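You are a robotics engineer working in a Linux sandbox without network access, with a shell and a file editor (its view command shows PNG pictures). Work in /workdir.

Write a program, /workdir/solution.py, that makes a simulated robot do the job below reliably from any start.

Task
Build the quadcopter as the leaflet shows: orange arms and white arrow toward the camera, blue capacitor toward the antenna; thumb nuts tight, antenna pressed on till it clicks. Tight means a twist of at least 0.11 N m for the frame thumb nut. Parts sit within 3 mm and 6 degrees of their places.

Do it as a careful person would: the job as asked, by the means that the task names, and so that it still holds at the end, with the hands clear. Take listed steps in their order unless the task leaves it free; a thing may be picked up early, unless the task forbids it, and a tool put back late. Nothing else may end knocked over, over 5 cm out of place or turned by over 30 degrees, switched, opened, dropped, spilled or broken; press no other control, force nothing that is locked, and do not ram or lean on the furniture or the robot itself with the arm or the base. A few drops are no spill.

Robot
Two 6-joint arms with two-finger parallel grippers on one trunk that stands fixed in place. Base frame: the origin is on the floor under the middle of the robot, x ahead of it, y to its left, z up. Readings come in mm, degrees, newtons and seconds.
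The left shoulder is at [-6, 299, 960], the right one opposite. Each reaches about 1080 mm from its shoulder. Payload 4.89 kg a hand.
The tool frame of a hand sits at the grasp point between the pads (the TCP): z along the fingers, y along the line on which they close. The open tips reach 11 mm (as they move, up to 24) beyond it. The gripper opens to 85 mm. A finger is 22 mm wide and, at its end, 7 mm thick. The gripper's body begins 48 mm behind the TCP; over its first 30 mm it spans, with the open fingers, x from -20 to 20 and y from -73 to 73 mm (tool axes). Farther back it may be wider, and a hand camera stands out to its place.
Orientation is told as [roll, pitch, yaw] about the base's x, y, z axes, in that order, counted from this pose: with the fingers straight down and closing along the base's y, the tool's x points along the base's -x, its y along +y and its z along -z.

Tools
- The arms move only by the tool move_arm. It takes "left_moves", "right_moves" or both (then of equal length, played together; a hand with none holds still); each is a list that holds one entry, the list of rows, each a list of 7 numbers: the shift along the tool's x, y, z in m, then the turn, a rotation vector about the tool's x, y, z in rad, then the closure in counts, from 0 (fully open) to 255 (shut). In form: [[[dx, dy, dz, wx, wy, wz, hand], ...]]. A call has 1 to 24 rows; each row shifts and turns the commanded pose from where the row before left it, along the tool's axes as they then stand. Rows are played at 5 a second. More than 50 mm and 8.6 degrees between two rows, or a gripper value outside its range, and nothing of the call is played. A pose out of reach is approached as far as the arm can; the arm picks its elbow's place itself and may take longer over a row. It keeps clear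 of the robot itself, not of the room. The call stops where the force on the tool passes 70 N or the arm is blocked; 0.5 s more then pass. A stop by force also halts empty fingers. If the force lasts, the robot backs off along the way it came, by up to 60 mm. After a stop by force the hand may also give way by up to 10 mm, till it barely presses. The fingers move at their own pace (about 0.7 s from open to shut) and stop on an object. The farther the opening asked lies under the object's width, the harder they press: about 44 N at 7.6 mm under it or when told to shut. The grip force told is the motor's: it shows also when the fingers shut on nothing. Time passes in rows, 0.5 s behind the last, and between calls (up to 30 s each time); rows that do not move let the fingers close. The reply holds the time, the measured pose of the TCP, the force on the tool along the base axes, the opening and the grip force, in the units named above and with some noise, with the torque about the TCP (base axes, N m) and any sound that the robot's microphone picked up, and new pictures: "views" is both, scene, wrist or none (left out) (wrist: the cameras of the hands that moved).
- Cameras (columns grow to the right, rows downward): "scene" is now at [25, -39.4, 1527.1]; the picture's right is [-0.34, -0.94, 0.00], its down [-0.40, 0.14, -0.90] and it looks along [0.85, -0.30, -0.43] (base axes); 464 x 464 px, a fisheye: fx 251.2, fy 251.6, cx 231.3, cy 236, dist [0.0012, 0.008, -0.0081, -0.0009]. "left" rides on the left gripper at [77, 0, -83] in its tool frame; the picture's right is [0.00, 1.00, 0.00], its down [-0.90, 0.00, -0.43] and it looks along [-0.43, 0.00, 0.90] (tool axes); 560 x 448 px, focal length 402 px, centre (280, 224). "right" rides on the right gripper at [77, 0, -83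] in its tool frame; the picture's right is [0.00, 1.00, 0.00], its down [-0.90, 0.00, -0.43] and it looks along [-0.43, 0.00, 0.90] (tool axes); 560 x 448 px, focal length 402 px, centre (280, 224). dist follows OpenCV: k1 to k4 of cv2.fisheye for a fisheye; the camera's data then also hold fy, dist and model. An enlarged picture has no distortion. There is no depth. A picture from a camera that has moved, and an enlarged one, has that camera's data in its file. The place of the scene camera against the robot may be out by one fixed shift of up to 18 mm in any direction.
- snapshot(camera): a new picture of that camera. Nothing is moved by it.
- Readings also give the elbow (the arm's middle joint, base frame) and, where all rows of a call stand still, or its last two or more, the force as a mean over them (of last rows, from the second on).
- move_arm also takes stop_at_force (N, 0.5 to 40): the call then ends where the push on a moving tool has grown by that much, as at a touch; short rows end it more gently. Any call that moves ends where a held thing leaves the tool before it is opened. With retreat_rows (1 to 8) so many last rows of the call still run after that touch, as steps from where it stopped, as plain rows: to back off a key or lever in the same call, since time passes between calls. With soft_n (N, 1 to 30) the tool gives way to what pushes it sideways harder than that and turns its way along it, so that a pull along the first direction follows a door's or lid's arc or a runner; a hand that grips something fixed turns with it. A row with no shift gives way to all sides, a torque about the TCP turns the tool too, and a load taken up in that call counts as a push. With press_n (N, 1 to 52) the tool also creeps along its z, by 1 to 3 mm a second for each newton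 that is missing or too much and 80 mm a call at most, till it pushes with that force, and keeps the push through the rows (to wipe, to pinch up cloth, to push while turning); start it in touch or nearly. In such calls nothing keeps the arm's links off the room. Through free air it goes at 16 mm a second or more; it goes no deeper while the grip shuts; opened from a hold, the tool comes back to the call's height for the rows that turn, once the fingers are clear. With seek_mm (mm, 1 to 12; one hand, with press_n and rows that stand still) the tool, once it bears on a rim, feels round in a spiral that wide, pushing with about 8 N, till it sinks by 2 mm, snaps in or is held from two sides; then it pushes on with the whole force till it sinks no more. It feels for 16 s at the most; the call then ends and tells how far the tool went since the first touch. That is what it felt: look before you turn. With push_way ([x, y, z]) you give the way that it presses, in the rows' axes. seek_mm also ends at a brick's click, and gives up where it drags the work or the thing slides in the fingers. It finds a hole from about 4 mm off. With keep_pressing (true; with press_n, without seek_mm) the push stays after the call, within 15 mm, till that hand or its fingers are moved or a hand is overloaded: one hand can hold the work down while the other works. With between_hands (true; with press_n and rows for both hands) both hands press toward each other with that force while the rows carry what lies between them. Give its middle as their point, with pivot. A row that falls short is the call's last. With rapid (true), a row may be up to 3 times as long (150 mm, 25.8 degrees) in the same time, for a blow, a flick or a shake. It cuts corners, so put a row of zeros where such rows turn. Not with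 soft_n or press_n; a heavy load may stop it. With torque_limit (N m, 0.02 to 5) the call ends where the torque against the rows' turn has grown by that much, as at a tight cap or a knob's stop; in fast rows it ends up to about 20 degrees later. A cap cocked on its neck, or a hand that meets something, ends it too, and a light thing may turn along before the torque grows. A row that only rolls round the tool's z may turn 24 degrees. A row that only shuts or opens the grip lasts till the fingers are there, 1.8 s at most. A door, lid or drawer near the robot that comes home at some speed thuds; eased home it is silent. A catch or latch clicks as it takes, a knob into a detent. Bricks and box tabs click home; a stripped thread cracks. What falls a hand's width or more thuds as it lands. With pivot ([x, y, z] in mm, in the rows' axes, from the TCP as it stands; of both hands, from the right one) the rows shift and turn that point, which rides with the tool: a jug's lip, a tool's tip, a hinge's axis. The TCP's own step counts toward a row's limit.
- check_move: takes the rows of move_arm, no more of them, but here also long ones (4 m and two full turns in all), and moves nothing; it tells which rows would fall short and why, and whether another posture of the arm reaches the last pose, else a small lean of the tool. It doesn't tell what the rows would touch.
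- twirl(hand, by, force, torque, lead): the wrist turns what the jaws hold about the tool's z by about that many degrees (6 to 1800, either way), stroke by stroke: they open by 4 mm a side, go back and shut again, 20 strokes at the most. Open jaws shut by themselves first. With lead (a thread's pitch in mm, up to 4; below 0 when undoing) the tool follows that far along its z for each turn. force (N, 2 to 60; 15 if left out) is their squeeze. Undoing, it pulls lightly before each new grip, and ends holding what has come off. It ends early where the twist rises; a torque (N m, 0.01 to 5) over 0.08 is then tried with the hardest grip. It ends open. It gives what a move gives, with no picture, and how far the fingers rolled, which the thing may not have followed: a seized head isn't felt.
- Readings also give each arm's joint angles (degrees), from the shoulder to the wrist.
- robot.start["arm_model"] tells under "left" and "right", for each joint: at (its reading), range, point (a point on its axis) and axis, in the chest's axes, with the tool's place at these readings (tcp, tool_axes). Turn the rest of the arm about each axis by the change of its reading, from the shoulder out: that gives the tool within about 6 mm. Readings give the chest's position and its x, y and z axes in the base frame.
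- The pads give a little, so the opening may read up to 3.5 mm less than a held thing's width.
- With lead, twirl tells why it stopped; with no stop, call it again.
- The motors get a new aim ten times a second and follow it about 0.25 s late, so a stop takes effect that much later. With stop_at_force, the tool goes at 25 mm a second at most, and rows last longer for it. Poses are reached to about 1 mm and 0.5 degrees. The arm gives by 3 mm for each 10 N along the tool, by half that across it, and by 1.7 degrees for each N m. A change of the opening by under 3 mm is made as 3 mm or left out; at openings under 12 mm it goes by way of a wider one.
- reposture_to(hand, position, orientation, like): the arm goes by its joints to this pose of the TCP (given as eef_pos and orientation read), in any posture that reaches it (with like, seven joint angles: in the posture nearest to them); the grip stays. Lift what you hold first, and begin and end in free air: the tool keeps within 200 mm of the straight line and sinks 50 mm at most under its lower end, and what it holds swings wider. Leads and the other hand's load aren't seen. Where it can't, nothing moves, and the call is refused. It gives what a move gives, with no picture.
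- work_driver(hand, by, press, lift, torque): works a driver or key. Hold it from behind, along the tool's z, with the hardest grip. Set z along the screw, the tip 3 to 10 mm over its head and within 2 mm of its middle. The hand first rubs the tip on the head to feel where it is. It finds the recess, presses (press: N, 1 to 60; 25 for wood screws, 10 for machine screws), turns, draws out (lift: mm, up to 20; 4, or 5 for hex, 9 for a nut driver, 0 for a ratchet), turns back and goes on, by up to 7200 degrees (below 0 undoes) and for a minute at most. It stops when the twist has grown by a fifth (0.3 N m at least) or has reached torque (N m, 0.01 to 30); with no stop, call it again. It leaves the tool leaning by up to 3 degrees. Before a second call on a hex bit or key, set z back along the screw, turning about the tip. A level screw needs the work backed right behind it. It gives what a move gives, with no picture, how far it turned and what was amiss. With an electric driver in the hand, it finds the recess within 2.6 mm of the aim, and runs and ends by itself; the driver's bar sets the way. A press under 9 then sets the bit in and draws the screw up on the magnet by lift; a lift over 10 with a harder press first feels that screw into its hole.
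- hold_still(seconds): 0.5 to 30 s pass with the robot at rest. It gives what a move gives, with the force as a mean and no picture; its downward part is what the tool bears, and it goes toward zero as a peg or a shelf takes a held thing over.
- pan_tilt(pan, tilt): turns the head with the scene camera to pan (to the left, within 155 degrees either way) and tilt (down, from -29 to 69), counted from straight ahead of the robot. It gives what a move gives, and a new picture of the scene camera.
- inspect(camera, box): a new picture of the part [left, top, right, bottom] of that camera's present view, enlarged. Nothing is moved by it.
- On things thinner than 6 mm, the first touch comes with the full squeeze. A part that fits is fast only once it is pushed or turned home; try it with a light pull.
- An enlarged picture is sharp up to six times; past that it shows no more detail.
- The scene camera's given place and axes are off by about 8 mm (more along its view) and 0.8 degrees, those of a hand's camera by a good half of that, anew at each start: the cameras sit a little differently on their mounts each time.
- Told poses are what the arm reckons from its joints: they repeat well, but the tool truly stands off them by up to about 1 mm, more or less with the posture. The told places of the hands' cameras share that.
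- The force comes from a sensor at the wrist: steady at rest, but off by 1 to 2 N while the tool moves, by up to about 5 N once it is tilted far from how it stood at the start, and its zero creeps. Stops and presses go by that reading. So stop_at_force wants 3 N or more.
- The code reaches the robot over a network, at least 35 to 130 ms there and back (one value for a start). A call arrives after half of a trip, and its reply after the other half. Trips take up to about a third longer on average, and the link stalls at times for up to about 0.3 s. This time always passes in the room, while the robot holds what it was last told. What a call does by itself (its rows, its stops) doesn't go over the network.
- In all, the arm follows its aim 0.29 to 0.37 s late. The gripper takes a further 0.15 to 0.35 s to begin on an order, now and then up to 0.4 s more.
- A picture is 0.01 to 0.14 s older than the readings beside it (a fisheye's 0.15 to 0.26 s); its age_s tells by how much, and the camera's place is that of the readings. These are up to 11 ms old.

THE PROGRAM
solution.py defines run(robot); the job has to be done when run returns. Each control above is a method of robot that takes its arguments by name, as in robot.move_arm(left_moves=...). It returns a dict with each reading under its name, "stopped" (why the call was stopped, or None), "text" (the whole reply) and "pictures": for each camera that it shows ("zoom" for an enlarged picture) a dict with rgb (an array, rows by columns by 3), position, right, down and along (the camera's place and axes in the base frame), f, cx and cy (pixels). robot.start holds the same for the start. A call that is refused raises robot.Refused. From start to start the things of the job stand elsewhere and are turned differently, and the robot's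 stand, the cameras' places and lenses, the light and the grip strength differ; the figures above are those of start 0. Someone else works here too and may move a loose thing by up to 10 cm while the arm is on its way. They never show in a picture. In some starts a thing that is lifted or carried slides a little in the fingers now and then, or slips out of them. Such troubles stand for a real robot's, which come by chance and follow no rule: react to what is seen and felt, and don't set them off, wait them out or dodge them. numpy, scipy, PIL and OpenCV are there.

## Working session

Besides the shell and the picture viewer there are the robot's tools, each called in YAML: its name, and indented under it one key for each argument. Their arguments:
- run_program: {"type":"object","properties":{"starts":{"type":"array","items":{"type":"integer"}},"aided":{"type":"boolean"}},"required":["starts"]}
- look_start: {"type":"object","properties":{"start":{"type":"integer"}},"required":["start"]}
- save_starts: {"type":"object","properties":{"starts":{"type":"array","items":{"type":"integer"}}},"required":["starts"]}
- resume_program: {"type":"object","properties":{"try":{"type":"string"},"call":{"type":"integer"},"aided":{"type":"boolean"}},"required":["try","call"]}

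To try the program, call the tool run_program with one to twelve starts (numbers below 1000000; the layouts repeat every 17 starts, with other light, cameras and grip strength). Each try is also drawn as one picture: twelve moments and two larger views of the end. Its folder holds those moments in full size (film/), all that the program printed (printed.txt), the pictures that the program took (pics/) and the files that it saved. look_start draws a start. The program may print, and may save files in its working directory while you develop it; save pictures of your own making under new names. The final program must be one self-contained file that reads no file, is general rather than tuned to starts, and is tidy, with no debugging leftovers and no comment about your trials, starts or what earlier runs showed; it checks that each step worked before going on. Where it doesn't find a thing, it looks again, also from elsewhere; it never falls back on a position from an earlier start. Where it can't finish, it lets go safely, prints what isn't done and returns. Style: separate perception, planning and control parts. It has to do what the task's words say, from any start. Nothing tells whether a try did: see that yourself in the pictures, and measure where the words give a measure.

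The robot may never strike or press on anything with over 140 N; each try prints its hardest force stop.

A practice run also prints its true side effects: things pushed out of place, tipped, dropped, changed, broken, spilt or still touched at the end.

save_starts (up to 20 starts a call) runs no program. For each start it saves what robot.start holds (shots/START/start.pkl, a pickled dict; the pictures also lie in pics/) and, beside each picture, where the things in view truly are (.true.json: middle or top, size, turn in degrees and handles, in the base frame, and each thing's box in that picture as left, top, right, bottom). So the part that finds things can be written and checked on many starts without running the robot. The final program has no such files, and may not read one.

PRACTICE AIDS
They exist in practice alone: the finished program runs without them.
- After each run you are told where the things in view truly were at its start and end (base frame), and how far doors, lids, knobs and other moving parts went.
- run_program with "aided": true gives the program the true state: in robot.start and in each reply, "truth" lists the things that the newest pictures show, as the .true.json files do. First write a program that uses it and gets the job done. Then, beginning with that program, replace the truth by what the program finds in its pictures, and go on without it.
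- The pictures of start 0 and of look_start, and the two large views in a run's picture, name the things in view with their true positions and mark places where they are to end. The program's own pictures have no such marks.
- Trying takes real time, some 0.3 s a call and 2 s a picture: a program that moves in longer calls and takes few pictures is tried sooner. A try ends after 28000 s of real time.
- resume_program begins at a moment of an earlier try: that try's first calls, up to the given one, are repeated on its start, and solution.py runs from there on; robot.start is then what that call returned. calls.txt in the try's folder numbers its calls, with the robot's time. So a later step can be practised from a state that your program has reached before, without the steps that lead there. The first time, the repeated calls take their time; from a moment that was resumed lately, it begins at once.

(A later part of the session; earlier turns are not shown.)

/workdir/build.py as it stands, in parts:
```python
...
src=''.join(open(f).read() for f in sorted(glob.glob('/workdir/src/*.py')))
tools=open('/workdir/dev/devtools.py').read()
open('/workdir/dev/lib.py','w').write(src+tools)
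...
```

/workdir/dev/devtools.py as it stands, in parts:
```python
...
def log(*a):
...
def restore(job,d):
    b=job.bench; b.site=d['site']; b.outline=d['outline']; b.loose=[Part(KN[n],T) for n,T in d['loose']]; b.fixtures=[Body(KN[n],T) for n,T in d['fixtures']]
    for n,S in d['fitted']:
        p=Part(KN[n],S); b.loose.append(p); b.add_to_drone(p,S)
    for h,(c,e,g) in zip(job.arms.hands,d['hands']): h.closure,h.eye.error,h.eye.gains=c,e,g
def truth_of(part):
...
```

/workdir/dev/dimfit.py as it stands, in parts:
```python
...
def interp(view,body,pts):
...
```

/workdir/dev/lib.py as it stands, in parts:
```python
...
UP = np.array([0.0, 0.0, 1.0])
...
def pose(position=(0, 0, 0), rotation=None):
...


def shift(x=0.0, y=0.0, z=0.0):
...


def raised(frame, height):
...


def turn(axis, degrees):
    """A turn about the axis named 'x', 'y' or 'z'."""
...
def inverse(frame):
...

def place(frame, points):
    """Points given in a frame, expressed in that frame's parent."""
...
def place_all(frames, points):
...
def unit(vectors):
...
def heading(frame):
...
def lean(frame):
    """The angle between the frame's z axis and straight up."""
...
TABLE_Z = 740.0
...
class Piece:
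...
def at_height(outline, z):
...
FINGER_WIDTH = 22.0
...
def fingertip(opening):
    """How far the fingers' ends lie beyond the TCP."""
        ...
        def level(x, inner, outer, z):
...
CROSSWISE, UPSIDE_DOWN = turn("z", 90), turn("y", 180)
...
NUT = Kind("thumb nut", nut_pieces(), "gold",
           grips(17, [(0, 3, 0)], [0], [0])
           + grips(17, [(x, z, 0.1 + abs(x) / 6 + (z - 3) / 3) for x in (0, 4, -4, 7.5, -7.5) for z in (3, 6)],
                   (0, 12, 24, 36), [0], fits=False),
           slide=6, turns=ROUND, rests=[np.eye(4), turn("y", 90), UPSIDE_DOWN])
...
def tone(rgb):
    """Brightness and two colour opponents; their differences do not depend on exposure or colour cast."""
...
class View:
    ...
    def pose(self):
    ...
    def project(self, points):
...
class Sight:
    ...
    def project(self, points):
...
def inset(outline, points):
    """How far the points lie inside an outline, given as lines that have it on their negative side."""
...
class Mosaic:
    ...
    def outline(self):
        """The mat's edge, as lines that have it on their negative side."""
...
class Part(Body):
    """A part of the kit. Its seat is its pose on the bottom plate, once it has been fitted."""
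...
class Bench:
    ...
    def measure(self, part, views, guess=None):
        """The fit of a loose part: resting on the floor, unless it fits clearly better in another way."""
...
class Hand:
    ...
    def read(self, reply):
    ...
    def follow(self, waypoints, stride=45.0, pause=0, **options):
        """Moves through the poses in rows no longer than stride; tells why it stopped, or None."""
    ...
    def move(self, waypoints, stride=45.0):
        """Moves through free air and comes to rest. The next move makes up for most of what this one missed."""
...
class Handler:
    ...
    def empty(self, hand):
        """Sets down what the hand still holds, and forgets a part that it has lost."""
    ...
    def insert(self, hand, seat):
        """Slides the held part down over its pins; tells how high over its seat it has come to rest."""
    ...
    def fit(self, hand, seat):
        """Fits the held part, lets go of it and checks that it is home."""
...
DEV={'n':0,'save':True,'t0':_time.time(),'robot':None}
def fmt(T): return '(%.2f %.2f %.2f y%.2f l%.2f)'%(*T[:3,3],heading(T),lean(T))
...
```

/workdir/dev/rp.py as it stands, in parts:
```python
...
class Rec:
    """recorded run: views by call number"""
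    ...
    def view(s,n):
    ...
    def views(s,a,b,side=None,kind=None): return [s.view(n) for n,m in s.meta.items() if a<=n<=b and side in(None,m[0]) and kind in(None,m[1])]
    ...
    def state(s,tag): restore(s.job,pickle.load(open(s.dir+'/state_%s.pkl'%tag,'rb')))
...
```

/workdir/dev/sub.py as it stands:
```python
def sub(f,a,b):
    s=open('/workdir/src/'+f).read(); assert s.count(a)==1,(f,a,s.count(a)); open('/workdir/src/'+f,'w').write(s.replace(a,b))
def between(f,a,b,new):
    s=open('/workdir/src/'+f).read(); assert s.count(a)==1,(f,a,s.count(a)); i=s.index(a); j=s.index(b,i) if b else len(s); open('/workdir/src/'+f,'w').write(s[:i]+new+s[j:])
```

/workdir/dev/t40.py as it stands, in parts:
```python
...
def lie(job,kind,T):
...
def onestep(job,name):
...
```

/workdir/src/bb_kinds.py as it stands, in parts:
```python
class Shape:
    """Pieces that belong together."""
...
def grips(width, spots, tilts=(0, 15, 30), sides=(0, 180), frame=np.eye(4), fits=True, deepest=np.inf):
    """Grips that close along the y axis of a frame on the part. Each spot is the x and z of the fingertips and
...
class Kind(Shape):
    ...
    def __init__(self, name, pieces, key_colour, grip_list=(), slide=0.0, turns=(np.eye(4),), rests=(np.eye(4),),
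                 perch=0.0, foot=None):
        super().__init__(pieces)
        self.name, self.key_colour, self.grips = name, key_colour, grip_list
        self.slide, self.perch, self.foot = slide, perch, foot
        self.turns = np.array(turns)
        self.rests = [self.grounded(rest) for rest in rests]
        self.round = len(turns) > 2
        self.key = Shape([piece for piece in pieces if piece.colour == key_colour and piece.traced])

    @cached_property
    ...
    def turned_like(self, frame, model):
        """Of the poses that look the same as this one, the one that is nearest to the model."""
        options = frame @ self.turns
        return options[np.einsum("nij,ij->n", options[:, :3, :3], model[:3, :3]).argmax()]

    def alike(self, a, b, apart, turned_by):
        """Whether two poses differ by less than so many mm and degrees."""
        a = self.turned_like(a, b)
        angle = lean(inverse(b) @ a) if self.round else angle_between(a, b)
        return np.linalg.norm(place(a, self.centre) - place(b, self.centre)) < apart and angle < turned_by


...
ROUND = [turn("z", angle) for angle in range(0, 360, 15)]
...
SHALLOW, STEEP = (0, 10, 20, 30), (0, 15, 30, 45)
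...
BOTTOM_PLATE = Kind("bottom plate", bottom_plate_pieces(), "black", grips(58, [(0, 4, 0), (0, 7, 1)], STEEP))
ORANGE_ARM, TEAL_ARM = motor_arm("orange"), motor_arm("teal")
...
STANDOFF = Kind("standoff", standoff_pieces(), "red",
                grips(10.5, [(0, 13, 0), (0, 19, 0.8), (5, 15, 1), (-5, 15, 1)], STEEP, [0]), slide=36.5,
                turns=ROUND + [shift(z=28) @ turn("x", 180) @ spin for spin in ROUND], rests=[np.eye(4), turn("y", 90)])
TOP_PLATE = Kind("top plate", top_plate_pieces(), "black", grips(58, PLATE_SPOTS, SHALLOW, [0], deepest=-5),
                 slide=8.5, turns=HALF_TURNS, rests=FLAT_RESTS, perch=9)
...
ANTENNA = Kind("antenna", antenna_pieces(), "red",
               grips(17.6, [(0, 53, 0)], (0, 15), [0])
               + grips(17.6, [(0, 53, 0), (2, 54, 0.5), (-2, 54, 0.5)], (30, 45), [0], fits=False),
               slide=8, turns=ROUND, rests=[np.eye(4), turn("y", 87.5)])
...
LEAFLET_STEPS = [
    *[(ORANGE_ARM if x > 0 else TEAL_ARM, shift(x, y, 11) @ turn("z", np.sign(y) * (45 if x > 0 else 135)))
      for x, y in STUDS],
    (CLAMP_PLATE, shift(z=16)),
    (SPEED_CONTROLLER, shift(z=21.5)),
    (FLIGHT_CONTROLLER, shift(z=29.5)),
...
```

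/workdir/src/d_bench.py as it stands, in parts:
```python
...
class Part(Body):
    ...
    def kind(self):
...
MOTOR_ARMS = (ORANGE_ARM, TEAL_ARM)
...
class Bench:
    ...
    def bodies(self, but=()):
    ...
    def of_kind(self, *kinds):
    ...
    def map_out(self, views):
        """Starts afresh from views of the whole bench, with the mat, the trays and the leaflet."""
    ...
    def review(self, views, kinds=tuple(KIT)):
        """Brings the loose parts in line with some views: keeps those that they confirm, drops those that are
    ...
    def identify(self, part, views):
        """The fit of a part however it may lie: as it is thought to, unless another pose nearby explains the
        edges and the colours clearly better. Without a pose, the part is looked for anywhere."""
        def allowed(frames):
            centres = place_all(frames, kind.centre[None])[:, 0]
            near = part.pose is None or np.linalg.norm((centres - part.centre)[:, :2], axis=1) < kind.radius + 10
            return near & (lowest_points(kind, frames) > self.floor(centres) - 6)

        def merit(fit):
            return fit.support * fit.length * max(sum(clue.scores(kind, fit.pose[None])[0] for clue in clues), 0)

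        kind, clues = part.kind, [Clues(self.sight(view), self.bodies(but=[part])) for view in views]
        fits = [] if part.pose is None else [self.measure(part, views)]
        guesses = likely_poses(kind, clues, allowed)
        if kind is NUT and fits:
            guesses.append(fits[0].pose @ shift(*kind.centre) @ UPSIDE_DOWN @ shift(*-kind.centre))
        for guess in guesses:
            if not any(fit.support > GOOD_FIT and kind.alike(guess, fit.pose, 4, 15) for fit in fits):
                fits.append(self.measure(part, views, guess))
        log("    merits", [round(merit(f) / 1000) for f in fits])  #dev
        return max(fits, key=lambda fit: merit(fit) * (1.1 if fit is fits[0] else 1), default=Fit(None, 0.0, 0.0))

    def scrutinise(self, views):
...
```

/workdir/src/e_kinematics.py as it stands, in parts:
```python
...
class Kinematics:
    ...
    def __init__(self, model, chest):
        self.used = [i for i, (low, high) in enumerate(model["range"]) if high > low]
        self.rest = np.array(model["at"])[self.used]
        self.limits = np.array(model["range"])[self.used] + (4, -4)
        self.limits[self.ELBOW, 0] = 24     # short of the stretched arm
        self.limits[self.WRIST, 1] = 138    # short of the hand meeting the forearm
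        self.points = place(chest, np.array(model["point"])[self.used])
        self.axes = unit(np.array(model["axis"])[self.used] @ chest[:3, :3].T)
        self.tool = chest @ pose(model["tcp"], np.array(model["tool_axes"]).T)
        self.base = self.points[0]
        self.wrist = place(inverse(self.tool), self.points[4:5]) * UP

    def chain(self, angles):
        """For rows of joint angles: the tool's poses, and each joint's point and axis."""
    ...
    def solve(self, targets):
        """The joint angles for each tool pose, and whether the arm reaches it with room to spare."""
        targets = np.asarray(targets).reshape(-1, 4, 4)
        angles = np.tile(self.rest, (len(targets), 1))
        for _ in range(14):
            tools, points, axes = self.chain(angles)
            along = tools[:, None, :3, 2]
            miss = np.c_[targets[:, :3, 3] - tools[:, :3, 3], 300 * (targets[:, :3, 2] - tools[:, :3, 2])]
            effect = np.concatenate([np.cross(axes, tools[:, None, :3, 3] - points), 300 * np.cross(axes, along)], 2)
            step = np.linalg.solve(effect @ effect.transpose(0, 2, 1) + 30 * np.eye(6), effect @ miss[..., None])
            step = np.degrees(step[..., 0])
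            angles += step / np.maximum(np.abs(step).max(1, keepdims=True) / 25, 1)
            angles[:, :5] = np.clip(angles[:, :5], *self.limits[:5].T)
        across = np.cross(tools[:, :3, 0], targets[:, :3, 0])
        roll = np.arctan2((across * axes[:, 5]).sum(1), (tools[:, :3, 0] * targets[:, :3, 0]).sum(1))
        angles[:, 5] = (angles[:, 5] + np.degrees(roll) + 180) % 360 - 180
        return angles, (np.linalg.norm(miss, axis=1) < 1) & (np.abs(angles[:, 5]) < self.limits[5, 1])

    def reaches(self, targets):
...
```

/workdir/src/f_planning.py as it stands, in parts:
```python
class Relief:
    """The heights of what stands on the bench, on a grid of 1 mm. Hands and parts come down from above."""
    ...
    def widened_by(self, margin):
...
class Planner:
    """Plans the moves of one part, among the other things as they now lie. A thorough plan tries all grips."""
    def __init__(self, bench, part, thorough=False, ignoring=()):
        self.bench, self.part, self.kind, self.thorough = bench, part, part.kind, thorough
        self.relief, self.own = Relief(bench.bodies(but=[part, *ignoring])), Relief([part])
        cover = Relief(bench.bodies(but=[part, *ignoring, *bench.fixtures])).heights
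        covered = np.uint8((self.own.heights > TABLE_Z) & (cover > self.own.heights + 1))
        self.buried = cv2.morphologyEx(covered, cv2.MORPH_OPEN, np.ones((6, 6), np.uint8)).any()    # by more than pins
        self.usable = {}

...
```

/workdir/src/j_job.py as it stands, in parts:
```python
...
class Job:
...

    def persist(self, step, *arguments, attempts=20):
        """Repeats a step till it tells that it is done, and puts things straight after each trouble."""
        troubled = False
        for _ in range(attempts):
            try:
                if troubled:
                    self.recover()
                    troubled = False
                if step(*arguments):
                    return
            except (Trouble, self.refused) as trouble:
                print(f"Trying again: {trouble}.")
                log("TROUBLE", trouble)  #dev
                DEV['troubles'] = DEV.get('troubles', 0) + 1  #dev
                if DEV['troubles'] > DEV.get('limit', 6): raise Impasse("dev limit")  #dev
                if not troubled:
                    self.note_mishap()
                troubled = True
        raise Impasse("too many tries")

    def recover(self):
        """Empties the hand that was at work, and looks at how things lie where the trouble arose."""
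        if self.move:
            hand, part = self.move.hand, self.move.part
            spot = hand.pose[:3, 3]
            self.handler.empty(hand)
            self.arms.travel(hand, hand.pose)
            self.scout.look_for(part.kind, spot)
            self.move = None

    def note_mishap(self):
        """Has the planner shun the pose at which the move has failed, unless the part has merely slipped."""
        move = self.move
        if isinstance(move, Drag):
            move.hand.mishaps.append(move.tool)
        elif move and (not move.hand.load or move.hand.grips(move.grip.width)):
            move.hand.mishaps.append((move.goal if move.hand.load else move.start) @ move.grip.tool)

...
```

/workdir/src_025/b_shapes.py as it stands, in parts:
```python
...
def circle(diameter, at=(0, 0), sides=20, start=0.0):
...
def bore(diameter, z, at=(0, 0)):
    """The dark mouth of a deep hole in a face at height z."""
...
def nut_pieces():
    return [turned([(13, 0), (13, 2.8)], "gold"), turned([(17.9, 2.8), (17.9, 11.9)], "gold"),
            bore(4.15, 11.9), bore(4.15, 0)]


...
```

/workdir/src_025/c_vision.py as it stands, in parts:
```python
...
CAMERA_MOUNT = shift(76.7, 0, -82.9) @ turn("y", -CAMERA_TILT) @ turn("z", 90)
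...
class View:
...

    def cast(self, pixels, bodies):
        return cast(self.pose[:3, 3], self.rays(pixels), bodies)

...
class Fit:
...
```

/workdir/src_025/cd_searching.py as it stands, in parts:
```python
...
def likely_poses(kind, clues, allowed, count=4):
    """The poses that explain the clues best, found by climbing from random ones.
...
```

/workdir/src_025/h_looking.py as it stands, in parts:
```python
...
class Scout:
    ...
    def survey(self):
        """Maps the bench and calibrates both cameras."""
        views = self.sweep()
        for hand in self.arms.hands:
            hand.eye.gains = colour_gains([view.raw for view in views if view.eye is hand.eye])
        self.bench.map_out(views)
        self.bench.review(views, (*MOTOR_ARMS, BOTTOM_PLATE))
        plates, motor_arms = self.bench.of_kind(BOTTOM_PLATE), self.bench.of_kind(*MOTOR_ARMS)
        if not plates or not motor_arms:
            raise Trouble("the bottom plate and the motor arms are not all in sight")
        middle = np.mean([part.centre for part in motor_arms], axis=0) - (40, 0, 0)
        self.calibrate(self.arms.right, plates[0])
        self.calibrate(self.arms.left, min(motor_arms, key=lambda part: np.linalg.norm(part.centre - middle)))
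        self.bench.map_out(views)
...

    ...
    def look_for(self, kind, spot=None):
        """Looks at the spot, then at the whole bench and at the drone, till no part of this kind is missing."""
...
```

View /workdir/pics/a.png

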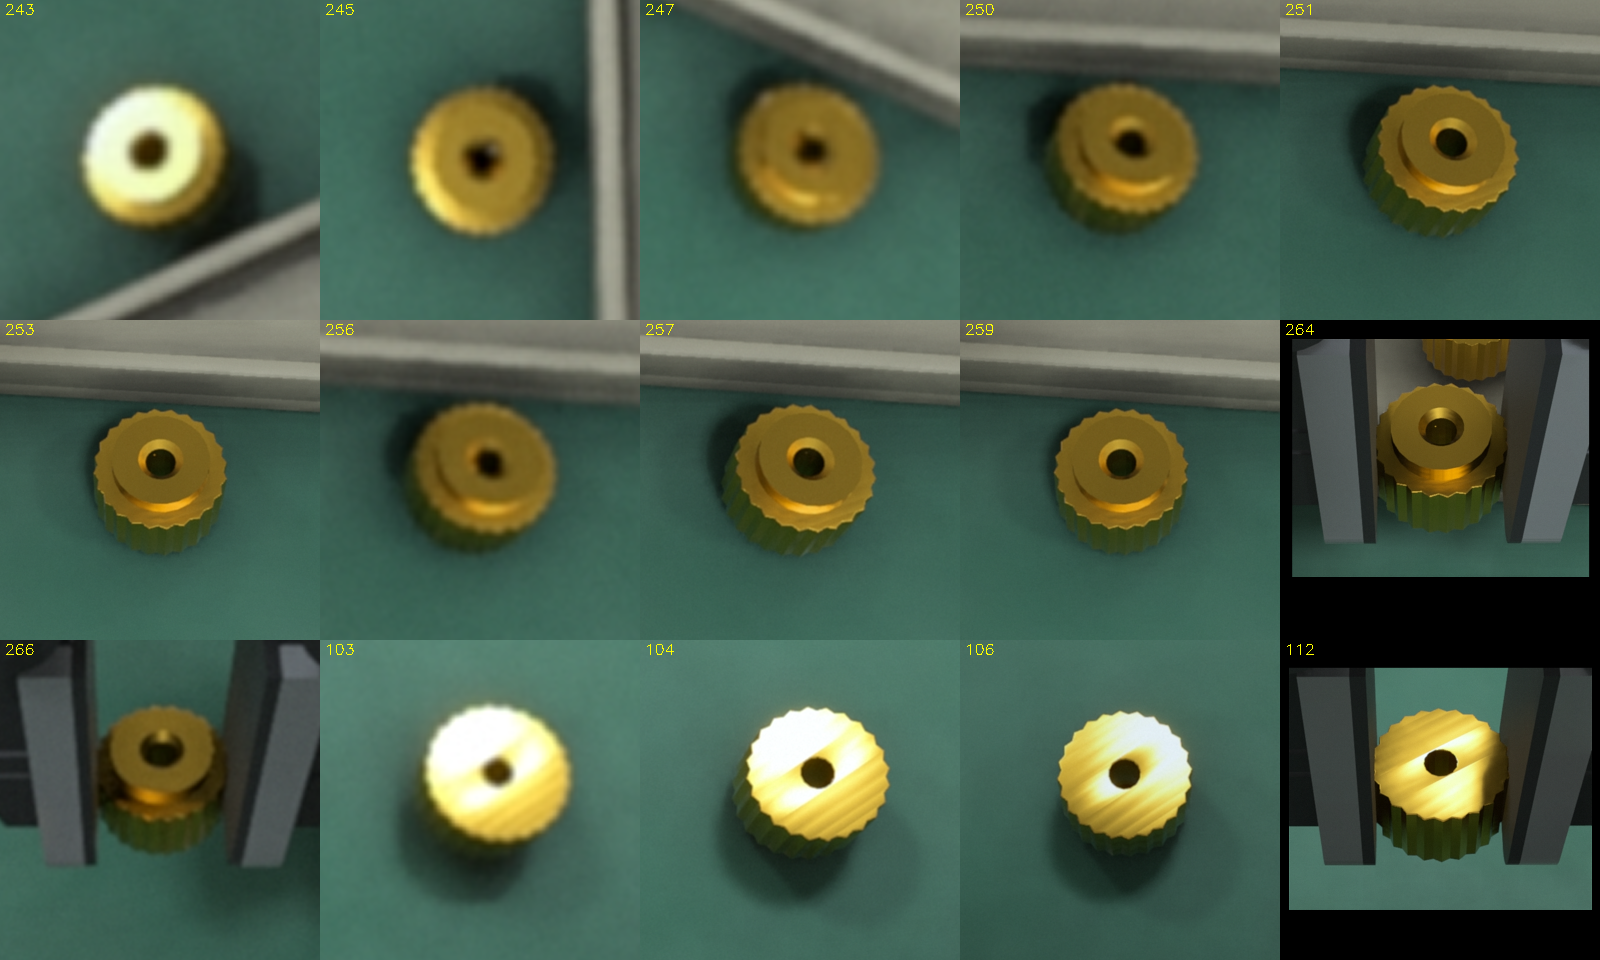

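```bash
cd /workdir && cat > dev/t41.py <<'E'
# nut: collar evidence on recorded take views
from rp import *
def shows(run):
    f=open('/workdir/runs/%s/shows.pkl'%run,'rb')
    while True:
        try: yield pickle.load(f)
        except Exception: return
def collar(view,frame):
    eye=place(inverse(frame),view.pose[:3,3])
    radii=np.arange(3.6,7.7,0.2); dirs=circle(2,sides=48)
    pts=np.concatenate([dirs[:,None]*radii[:,None],np.zeros((48,len(radii),1))],2)
    g=tone(cv2.remap(view.rgb,np.float32(view.project(place(frame,pts))),None,cv2.INTER_LINEAR))[...,0]/0.6
    st=np.abs(g[:,4:]-g[:,:-4]); r=radii[2:-2]
    near=dirs@unit(eye[:2])>0
    a=st[near][:,r>5.7].max(1); b=st[near][:,r<5.3].max(1)
    return np.median(a),np.median(b)
DEV['quiet']=True
for run in sys.argv[1:]:
    r=Rec(run); r.state('survey')
    for s in shows(run):
        if s['tag'] in('take','admit') and s['bodies'][0][0]=='thumb nut':
            T=s['bodies'][0][1]
            if 50<lean(T)<130: continue
            vs=[r.view(v[0]) for v in s['views']]
            for v,m in zip(vs,s['views']): v.eye.error=m[2]
            if lean(T)<90: T=T@shift(z=5.95)@UPSIDE_DOWN@shift(z=-5.95)
            r.b.loose=[]; p=Part(NUT,T); fit=r.b.measure(p,vs)
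            print(run[-9:],s['n'],s['tag'],'was l%.0f z%.1f'%(lean(s['bodies'][0][1]),s['bodies'][0][1][2,3]),'flip',fmt(fit.pose),'%.2f'%fit.support,[np.round(collar(v,fit.pose),2).tolist() for v in vs])
E
python3 - <<'E'
import sys; sys.path.insert(0,'/workdir/dev')
from sub import *
sub('b_shapes.py','bore(4.15, 11.9), bore(4.15, 0)]','bore(4.15, 11.9), bore(4.15, 0)]')
E
python3 build.py; python3 dev/t41.py 027_start12 027_start13 027_start15 024_start20 024_start23 023_start0 023_start1 023_start7
```

```text
7_start12 82 take was l0 z744.3 flip (681.05 -430.75 759.40 y165.83 l171.87) 0.90 [[0.019999999552965164, 0.029999999329447746], [0.029999999329447746, 0.029999999329447746]]
7_start12 99 admit was l10 z741.7 flip (677.84 -246.41 752.09 y-179.44 l179.99) 0.49 [[0.029999999329447746, 0.05999999865889549], [0.03999999910593033, 0.029999999329447746], [0.03999999910593033, 0.03999999910593033]]
7_start12 106 take was l0 z740.1 flip (677.49 -245.33 752.12 y-45.44 l179.99) 0.47 [[0.10000000149011612, 0.07000000029802322], [0.18000000715255737, 0.12999999523162842]]
7_start12 230 take was l0 z744.0 flip (722.66 -521.34 758.35 y-167.57 l172.72) 0.92 [[0.019999999552965164, 0.019999999552965164], [0.03999999910593033, 0.029999999329447746]]
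7_start12 247 admit was l0 z739.8 flip (696.61 -330.88 752.11 y150.09 l179.99) 0.79 [[0.27000001072883606, 0.05999999865889549], [0.15000000596046448, 0.029999999329447746], [0.07999999821186066, 0.029999999329447746]]
7_start12 253 take was l3 z737.9 flip (696.92 -330.39 752.41 y95.50 l176.35) 0.98 [[0.4099999964237213, 0.019999999552965164], [0.23999999463558197, 0.019999999552965164]]
7_start12 259 take was l3 z736.6 flip (696.80 -331.12 751.02 y92.94 l176.62) 0.98 [[0.3799999952316284, 0.019999999552965164], [0.20999999344348907, 0.019999999552965164]]
7_start12 277 take was l2 z737.7 flip (783.97 -304.74 751.98 y-177.59 l179.99) 0.85 [[0.30000001192092896, 0.009999999776482582], [0.2199999988079071, 0.019999999552965164]]
7_start12 295 take was l3 z737.6 flip (784.61 -304.49 751.99 y149.79 l175.87) 0.96 [[0.20000000298023224, 0.019999999552965164], [0.2800000011920929, 0.019999999552965164]]
7_start12 301 take was l3 z737.8 flip (784.91 -304.96 752.01 y132.80 l179.98) 0.88 [[0.20000000298023224, 0.019999999552965164], [0.28999999165534973, 0.019999999552965164]]
7_start12 319 take was l2 z738.2 flip (784.33 -304.93 752.47 y147.68 l175.17) 0.96 [[0.20000000298023224, 0.019999999552965164], [0.25, 0.019999999552965164]]
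7_start12 325 take was l4 z737.9 flip (784.56 -305.10 752.22 y119.40 l176.36) 0.94 [[0.28999999165534973, 0.019999999552965164], [0.28999999165534973, 0.019999999552965164]]
7_start12 331 take was l2 z737.9 flip (784.51 -305.48 752.05 y104.13 l179.98) 0.90 [[0.33000001311302185, 0.019999999552965164], [0.25, 0.019999999552965164]]
7_start12 349 take was l0 z739.7 flip (783.40 -304.38 752.99 y174.50 l174.68) 0.93 [[0.28999999165534973, 0.019999999552965164], [0.23999999463558197, 0.019999999552965164]]
7_start12 368 take was l2 z738.1 flip (785.07 -305.03 752.32 y175.28 l175.42) 0.91 [[0.3799999952316284, 0.019999999552965164], [0.23000000417232513, 0.009999999776482582]]
7_start13 82 take was l0 z739.9 flip (688.76 -597.13 753.86 y149.77 l172.61) 0.87 [[0.029999999329447746, 0.019999999552965164], [0.03999999910593033, 0.03999999910593033]]
7_start13 99 admit was l180 z752.0 flip (674.01 -402.07 752.00 y-161.55 l180.00) 0.81 [[0.1899999976158142, 0.03999999910593033], [0.23000000417232513, 0.03999999910593033], [0.17000000178813934, 0.019999999552965164]]
7_start13 105 take was l180 z751.9 flip (674.93 -401.87 751.89 y-25.01 l179.97) 0.86 [[0.5099999904632568, 0.019999999552965164], [0.7900000214576721, 0.019999999552965164]]
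7_start13 236 take was l0 z743.9 flip (769.62 -513.39 757.63 y167.68 l172.02) 0.90 [[0.029999999329447746, 0.029999999329447746], [0.029999999329447746, 0.029999999329447746]]
7_start13 420 take was l0 z744.2 flip (902.49 -551.27 758.65 y84.12 l172.57) 0.84 [[0.019999999552965164, 0.019999999552965164], [0.029999999329447746, 0.029999999329447746]]
7_start15 82 take was l0 z739.9 flip (993.06 -466.94 754.05 y-176.26 l171.03) 0.85 [[0.019999999552965164, 0.019999999552965164], [0.019999999552965164, 0.019999999552965164]]
7_start15 203 take was l0 z740.0 flip (829.82 -289.90 754.11 y174.65 l173.18) 0.88 [[0.029999999329447746, 0.029999999329447746], [0.029999999329447746, 0.03999999910593033]]
7_start15 605 take was l0 z740.2 flip (828.98 -289.29 754.89 y-179.35 l172.73) 0.87 [[0.029999999329447746, 0.029999999329447746], [0.03999999910593033, 0.03999999910593033]]
7_start15 622 admit was l11 z752.5 flip (798.74 -190.45 765.81 y-109.65 l166.68) 0.80 [[0.03999999910593033, 0.09000000357627869], [0.03999999910593033, 0.019999999552965164], [0.07000000029802322, 0.05999999865889549]]
7_start15 646 admit was l0 z744.0 flip (867.55 -506.26 757.61 y-167.38 l172.88) 0.96 [[0.05999999865889549, 0.029999999329447746], [0.029999999329447746, 0.009999999776482582], [0.03999999910593033, 0.05000000074505806]]
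7_start15 652 take was l9 z750.8 flip (799.15 -190.58 764.88 y129.54 l168.27) 0.81 [[0.07999999821186066, 0.09000000357627869], [0.07999999821186066, 0.07999999821186066]]
7_start15 659 take was l9 z752.1 flip (799.10 -190.95 766.08 y-72.01 l178.32) 0.81 [[0.09000000357627869, 0.12999999523162842], [0.03999999910593033, 0.029999999329447746]]
7_start15 678 take was l0 z740.0 flip (829.05 -290.06 754.29 y179.46 l172.51) 0.87 [[0.029999999329447746, 0.019999999552965164], [0.03999999910593033, 0.029999999329447746]]
4_start20 504 take was l0 z743.7 flip (740.52 -375.41 757.30 y170.07 l173.16) 0.89 [[0.03999999910593033, 0.03999999910593033], [0.05999999865889549, 0.05999999865889549]]
4_start20 563 take was l0 z744.0 flip (745.58 -529.08 758.20 y167.80 l172.56) 0.89 [[0.029999999329447746, 0.029999999329447746], [0.05000000074505806, 0.03999999910593033]]
4_start20 628 take was l0 z744.1 flip (778.97 -438.11 758.60 y-114.78 l172.81) 0.86 [[0.05000000074505806, 0.05999999865889549], [0.07000000029802322, 0.07999999821186066]]
4_start20 683 take was l0 z743.9 flip (711.08 -570.18 757.66 y170.76 l174.87) 0.95 [[0.05000000074505806, 0.05000000074505806], [0.07000000029802322, 0.07999999821186066]]
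4_start20 704 take was l0 z744.1 flip (738.07 -574.19 758.52 y163.60 l172.57) 0.93 [[0.03999999910593033, 0.029999999329447746], [0.05999999865889549, 0.03999999910593033]]
4_start23 488 take was l0 z744.1 flip (818.85 -524.29 758.39 y157.11 l172.41) 0.89 [[0.029999999329447746, 0.029999999329447746], [0.05000000074505806, 0.03999999910593033]]
4_start23 543 take was l0 z740.2 flip (902.39 -332.87 754.90 y86.48 l171.87) 0.89 [[0.03999999910593033, 0.029999999329447746], [0.05000000074505806, 0.05000000074505806]]
4_start23 562 take was l0 z740.2 flip (843.41 -304.72 755.09 y178.51 l172.82) 0.89 [[0.029999999329447746, 0.029999999329447746], [0.05000000074505806, 0.05000000074505806]]
4_start23 616 take was l0 z743.9 flip (913.50 -470.77 758.06 y177.89 l170.70) 0.87 [[0.029999999329447746, 0.029999999329447746], [0.029999999329447746, 0.029999999329447746]]
4_start23 634 take was l0 z744.0 flip (859.32 -424.38 758.03 y163.47 l172.74) 0.84 [[0.029999999329447746, 0.03999999910593033], [0.05000000074505806, 0.03999999910593033]]
4_start23 694 take was l0 z744.3 flip (868.19 -519.28 759.23 y91.94 l171.34) 0.92 [[0.05000000074505806, 0.03999999910593033], [0.03999999910593033, 0.03999999910593033]]
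4_start23 712 take was l0 z744.3 flip (813.18 -543.80 759.24 y162.78 l172.17) 0.90 [[0.029999999329447746, 0.029999999329447746], [0.05000000074505806, 0.03999999910593033]]
23_start0 463 take was l0 z744.1 flip (790.83 -473.48 758.56 y165.71 l172.35) 0.88 [[0.029999999329447746, 0.03999999910593033], [0.05000000074505806, 0.05000000074505806]]
23_start0 522 take was l0 z744.2 flip (897.50 -585.63 758.63 y85.86 l172.15) 0.91 [[0.029999999329447746, 0.029999999329447746], [0.03999999910593033, 0.03999999910593033]]
23_start0 528 take was l0 z744.3 flip (897.68 -585.61 758.92 y74.43 l172.14) 0.89 [[0.029999999329447746, 0.029999999329447746], [0.03999999910593033, 0.03999999910593033]]
23_start0 585 take was l0 z740.0 flip (984.61 -579.53 754.09 y177.47 l169.70) 0.79 [[0.029999999329447746, 0.019999999552965164], [0.029999999329447746, 0.029999999329447746]]
23_start0 603 take was l0 z743.8 flip (799.65 -588.99 757.48 y146.34 l172.34) 0.87 [[0.029999999329447746, 0.029999999329447746], [0.03999999910593033, 0.03999999910593033]]
23_start0 658 take was l0 z740.0 flip (1040.74 -539.19 752.43 y-178.39 l180.00) 0.55 [[0.019999999552965164, 0.029999999329447746], [0.029999999329447746, 0.029999999329447746]]
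23_start0 676 take was l0 z744.0 flip (799.71 -544.76 758.02 y165.36 l172.48) 0.86 [[0.029999999329447746, 0.019999999552965164], [0.05000000074505806, 0.03999999910593033]]
23_start1 528 take was l0 z744.1 flip (840.29 -475.27 758.26 y162.90 l172.14) 0.89 [[0.03999999910593033, 0.03999999910593033], [0.05999999865889549, 0.03999999910593033]]
23_start1 583 take was l0 z744.1 flip (897.05 -560.18 758.45 y-141.23 l171.93) 0.92 [[0.03999999910593033, 0.03999999910593033], [0.07999999821186066, 0.05000000074505806]]
23_start1 643 take was l0 z744.0 flip (933.25 -619.51 757.96 y-167.26 l172.32) 0.90 [[0.029999999329447746, 0.019999999552965164], [0.05000000074505806, 0.05000000074505806]]
23_start1 697 take was l0 z740.3 flip (1031.04 -547.34 754.67 y-169.80 l170.04) 0.81 [[0.029999999329447746, 0.029999999329447746], [0.019999999552965164, 0.019999999552965164]]
23_start1 704 take was l8 z739.3 flip (1032.50 -547.68 752.51 y0.52 l166.96) 0.73 [[0.15000000596046448, 0.18000000715255737], [0.15000000596046448, 0.15000000596046448]]
23_start1 715 take was l0 z740.0 flip (1031.82 -547.45 754.01 y-178.47 l169.75) 0.84 [[0.029999999329447746, 0.019999999552965164], [0.029999999329447746, 0.029999999329447746]]
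23_start1 734 take was l0 z744.0 flip (845.16 -545.05 757.96 y164.38 l172.24) 0.85 [[0.029999999329447746, 0.029999999329447746], [0.05000000074505806, 0.03999999910593033]]
23_start7 482 take was l0 z740.3 flip (901.33 -504.69 755.37 y163.32 l172.63) 0.90 [[0.019999999552965164, 0.019999999552965164], [0.029999999329447746, 0.029999999329447746]]
23_start7 538 take was l0 z744.0 flip (701.65 -423.04 758.22 y166.64 l172.82) 0.89 [[0.029999999329447746, 0.029999999329447746], [0.03999999910593033, 0.03999999910593033]]
23_start7 598 take was l0 z740.2 flip (894.90 -424.81 755.10 y170.10 l172.99) 0.89 [[0.019999999552965164, 0.019999999552965164], [0.029999999329447746, 0.029999999329447746]]
23_start7 612 take was l0 z740.1 flip (944.54 -432.33 755.01 y168.41 l173.13) 0.86 [[0.029999999329447746, 0.029999999329447746], [0.029999999329447746, 0.029999999329447746]]
23_start7 673 take was l0 z744.0 flip (714.29 -357.09 757.93 y104.05 l175.07) 0.89 [[0.07000000029802322, 0.05999999865889549], [0.05999999865889549, 0.05999999865889549]]
23_start7 691 take was l0 z744.0 flip (694.47 -394.52 757.92 y161.11 l173.06) 0.89 [[0.029999999329447746, 0.029999999329447746], [0.05000000074505806, 0.03999999910593033]]
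```

```bash
cd /workdir && grep -n "def inset" -A6 src/*.py; python3 - <<'E'
import sys; sys.path.insert(0,'/workdir/dev')
from sub import *
# 1 fence
sub('e_kinematics.py','''        self.wrist = place(inverse(self.tool), self.points[4:5]) * UP
''','''        self.wrist = place(inverse(self.tool), self.points[4:5]) * UP
        self.bench_ends = None      # as lines that have the bench on their negative side
''')
sub('e_kinematics.py','''        return angles, (np.linalg.norm(miss, axis=1) < 1) & (np.abs(angles[:, 5]) < self.limits[5, 1])
''','''        reached = (np.linalg.norm(miss, axis=1) < 1) & (np.abs(angles[:, 5]) < self.limits[5, 1])
        outermost = np.hstack([points[:, 3:], place_all(targets, CAMERA_MOUNT[None, :3, 3])])
        return angles, reached & self.clear_of_furniture(outermost).all(1)

    def clear_of_furniture(self, points):
        """Beside the bench stand taller things, so a joint may pass its ends only high up, and not by much."""
        beyond = 0 if self.bench_ends is None else -inset(self.bench_ends, points)
        return beyond < np.interp(points[..., 2] - TABLE_Z, (270, 300), (20, 190))
''')
sub('h_looking.py','''        self.bench.map_out(views)
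        self.bench.review(views, (*MOTOR_ARMS, BOTTOM_PLATE))
''','''        self.bench.map_out(views)
        for hand in self.arms.hands:
            hand.kinematics.bench_ends = self.bench.outline[np.abs(self.bench.outline[:, 1]) > 0.9]
        self.bench.review(views, (*MOTOR_ARMS, BOTTOM_PLATE))
''')
# 2 grips on round parts
sub('bb_kinds.py','''        self.name, self.key_colour, self.grips = name, key_colour, grip_list
''','''        self.name, self.key_colour = name, key_colour
''')
sub('bb_kinds.py','''        self.key = Shape([piece for piece in pieces if piece.colour == key_colour and piece.traced])
''','''        self.grips = [grip for grip in grip_list if not self.round or self.across_axis(grip)]
        self.key = Shape([piece for piece in pieces if piece.colour == key_colour and piece.traced])

    def across_axis(self, grip):
        """Whether the pads reach well past the part's axis; a round part slips out of them otherwise."""
        axis = place(inverse(grip.tool), np.linspace(self.low, self.high, 100) * UP)
        return ((np.abs(axis[:, 0]) < FINGER_WIDTH / 2 - 2.5) & (axis[:, 2] < fingertip(grip.width) - 2.5)).any()
''')
sub('bb_kinds.py','''                grips(10.5, [(0, 13, 0), (0, 19, 0.8), (5, 15, 1), (-5, 15, 1)], STEEP, [0]), slide=36.5,
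                turns=ROUND + [shift(z=28) @ turn("x", 180) @ spin for spin in ROUND], rests=[np.eye(4), turn("y", 90)])
''','''                grips(10.5, [(0, 13, 0), (0, 19, 0.8), *((x, 15, 1) for x in (3.2, -3.2, 5, -5))], STEEP, [0]),
                slide=36.5, turns=ROUND + [shift(z=28) @ turn("x", 180) @ spin for spin in ROUND],
                rests=[np.eye(4), turn("y", 90)])
''')
# 3 spin
sub('bb_kinds.py','''        options = frame @ self.turns
        return options[np.einsum("nij,ij->n", options[:, :3, :3], model[:3, :3]).argmax()]
''','''        options = frame @ self.turns
        nearest = options[np.einsum("nij,ij->n", options[:, :3, :3], model[:3, :3]).argmax()]
        return nearest @ turn("z", heading(inverse(nearest) @ model)) if self.round else nearest

    def squared(self, frame):
        """The pose, with a round part that leans rolled about its axis so that grips on it close level."""
        leaning = self.round and 5 < lean(frame) < 175
        return frame @ turn("z", np.degrees(np.arctan2(frame[2, 1], frame[2, 0]))) if leaning else frame
''')
sub('f_planning.py','''        self.bench, self.part, self.kind, self.thorough = bench, part, part.kind, thorough
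''','''        self.bench, self.part, self.kind, self.thorough = bench, part, part.kind, thorough
        part.pose = part.kind.squared(part.pose)
''')
# 5 buried
sub('f_planning.py','''        cover = Relief(bench.bodies(but=[part, *ignoring, *bench.fixtures])).heights
        covered = np.uint8((self.own.heights > TABLE_Z) & (cover > self.own.heights + 1))
        self.buried = cv2.morphologyEx(covered, cv2.MORPH_OPEN, np.ones((6, 6), np.uint8)).any()    # by more than pins
''','''        own, cover = self.own.widened_by(1), Relief(bench.bodies(but=[part, *ignoring, *bench.fixtures])).widened_by(1)
        covered = np.uint8((own > TABLE_Z) & (cover > own + 1))
        self.buried = cv2.erode(covered, np.ones((8, 8), np.uint8)).any()     # under more than a pin
''')
# 4 collar
sub('d_bench.py','''        guesses = likely_poses(kind, clues, allowed)
        if kind is NUT and fits:
            guesses.append(fits[0].pose @ shift(*kind.centre) @ UPSIDE_DOWN @ shift(*-kind.centre))
        for guess in guesses:
''','''        for guess in likely_poses(kind, clues, allowed):
''')
sub('d_bench.py','''        return max(fits, key=lambda fit: merit(fit) * (1.1 if fit is fits[0] else 1), default=Fit(None, 0.0, 0.0))
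''','''        best = max(fits, key=lambda fit: merit(fit) * (1.1 if fit is fits[0] else 1), default=Fit(None, 0.0, 0.0))
        if kind is not NUT or not fits:
            return best
        reverse = self.measure(part, views, best.pose @ shift(*kind.centre) @ UPSIDE_DOWN @ shift(*-kind.centre))
        collar_first, top_first = sorted((best, reverse), key=lambda fit: views[-1].seen_from(fit.pose)[2])
        if abs(views[-1].seen_from(best.pose)[2]) < END_ON:
            return max(best, reverse, key=merit)
        return collar_first if shows_collar(views, collar_first.pose) else top_first
''')
sub('c_vision.py','''    def cast(self, pixels, bodies):
''','''    def seen_from(self, frame):
        """The direction in which the camera lies, in this frame."""
        return unit(place(inverse(frame), self.pose[:3, 3]))

    def cast(self, pixels, bodies):
''')
open('/workdir/src/cd_searching.py','a').write('''

END_ON = 0.55   # the cosine from which on an end of a nut faces the camera


def shows_collar(views, frame):
    """Whether a nut at this pose shows the rim of its collar. Its outline alone hardly tells its ends apart."""
    radii, clarities = np.arange(3.6, 7.7, 0.2), []
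    for view in (view for view in views if view.seen_from(frame)[2] < -END_ON / 2):
        spokes = at_height(circle(2, sides=48), 0)
        points = spokes[spokes @ view.seen_from(frame) > 0, None] * radii[:, None]
        shades = tone(cv2.remap(view.rgb, np.float32(view.project(place(frame, points))), None, cv2.INTER_LINEAR))
        steps = np.abs(shades[:, 4:, 0] - shades[:, :-4, 0])
        on_rim, on_face = (np.median(steps[:, ring].max(1)) for ring in (radii[2:-2] > 5.7, radii[2:-2] < 5.3))
        clarities.append(on_rim / (on_face + 0.012))
    log("    collar", np.round(clarities, 1))  #dev
    return sum(clarities) > 2 * len(clarities)
''')
# 6 recover
between('j_job.py','    def recover(self):','    def note_mishap','''    def recover(self):
        """Empties the hands, and looks at how things lie where the trouble arose."""
        spot = self.move and self.move.hand.pose[:3, 3]
        for hand in self.arms.hands:
            if hand.pose[2, 3] < TABLE_Z + 130:
                hand.follow([raised(hand.pose, 40)], 12)
            self.handler.empty(hand)
        if self.move:
            self.scout.look_for(self.move.part.kind, spot)
            self.move = None

''')
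sub('j_job.py','attempts=20','attempts=30')
s=open('/workdir/dev/devtools.py').read()
s=s.replace("h.closure,h.eye.error,h.eye.gains=c,e,g","h.closure,h.eye.error,h.eye.gains=c,e,g; h.kinematics.bench_ends=b.outline[np.abs(b.outline[:,1])>0.9]")
open('/workdir/dev/devtools.py','w').write(s)
E
python3 build.py; cat > /tmp/p.py <<'E'
import sys; sys.path.insert(0,'/workdir/dev')
from t40 import *
for k in (NUT,STANDOFF,ANTENNA): print(k.name,len(k.grips))
r=Rec('027_start13',0); r.state('survey'); print([(p.kind.name,bool(Planner(r.b,p).buried)) for p in r.b.loose])
r=Rec('025_start9',0); r.state(2); lie(r.job,ORANGE_ARM,shift(826.83,-250.46,743.03)@turn('z',52.95)@turn('y',-4.9)); onestep(r.job,'s9')
def st(run,tag,nfit=None):
    r=Rec(run,0); r.state(tag); b=r.b; part=min(b.of_kind(NUT),key=lambda p:abs(lean(p.pose)-90)); b.loose=[p for p in b.loose if p.kind is not NUT or p is part]
    import lib; old=lib.LEAFLET_STEPS[0]; lib.LEAFLET_STEPS[0]=lib.LEAFLET_STEPS[-2]; onestep(r.job,run+tag); lib.LEAFLET_STEPS[0]=old
for t in ('c118','c438','c474'): st('027_start13',t)
st('027_start15','c99')
E
python3 /tmp/p.py
```

```text
src/cc_finding.py:182:def inset(outline, points):
src/cc_finding.py-183-    """How far the points lie inside an outline, given as lines that have it on their negative side."""
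src/cc_finding.py-184-    return -(np.asarray(points)[..., :2] @ outline[:, :2].T + outline[:, 2]).max(-1)
thumb nut 55
standoff 40
antenna 15
[('teal motor arm', False), ('orange motor arm', False), ('teal motor arm', False), ('orange motor arm', False), ('bottom plate', False), ('top plate', False), ('clamp plate', True), ('speed controller', False), ('flight controller', False), ('nose camera', False), ('antenna', False), ('thumb nut', False), ('thumb nut', False), ('thumb nut', False), ('standoff', False), ('standoff', False), ('thumb nut', False), ('standoff', False), ('standoff', False)]
s9 DRAG right orange motor arm c2.5 (853.10 -211.73 779.51 y150.00 l180.00) [29.  8.  0.] 3.2s
s9 right orange motor arm c0.6 final (855.81 -242.70 743.03 y52.95 l4.90) -> (768.82 -271.47 750.89 y-135.31 l0.06) w 12.4 gc0.0 slant 5/0 0.1s
027_start13c118 right thumb nut c9.4  (767.48 -520.57 752.98 y-120.07 l90.09) -> (770.00 -515.00 747.02 y60.00 l0.00) w 18 gc2.4 slant 30/60 1.7s
027_start13c118 right thumb nut c0.0 final (770.00 -515.00 744.02 y-15.00 l0.00) -> (769.60 -330.80 788.94 y0.24 l0.00) w 17 gc0.0 slant 0/0 0.1s
027_start13c438 right thumb nut c3.9  (850.33 -352.68 748.86 y-5.00 l89.99) -> (865.15 -302.02 751.95 y-33.43 l90.00) w 18 gc1.0 slant 0/0 1.6s
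027_start13c438 right thumb nut c12.1  (865.15 -302.02 748.95 y30.00 l90.00) -> (770.00 -485.00 747.02 y-135.00 l0.00) w 18 gc5.6 slant 15/75 1.8s
027_start13c438 right thumb nut c0.0 final (770.00 -485.00 744.02 y-15.00 l0.00) -> (769.28 -331.97 788.97 y-0.10 l0.03) w 17 gc0.0 slant 0/0 0.1s
027_start13c474 right thumb nut c12.1  (864.99 -302.23 749.06 y29.79 l89.92) -> (770.00 -485.00 747.02 y-135.00 l0.00) w 18 gc5.6 slant 15/75 1.9s
027_start13c474 right thumb nut c0.0 final (770.00 -485.00 744.02 y-15.00 l0.00) -> (769.28 -331.97 788.97 y-0.10 l0.03) w 17 gc0.0 slant 0/0 0.1s
027_start15c99 right thumb nut c9.4  (957.95 -300.43 748.93 y-24.36 l90.00) -> (830.00 -290.00 743.02 y105.00 l0.00) w 18 gc2.4 slant 30/60 1.0s
027_start15c99 right thumb nut c0.0 final (830.00 -290.00 740.02 y0.00 l0.00) -> (810.86 -147.70 788.88 y-0.05 l0.29) w 17 gc0.0 slant 0/0 0.1s
```

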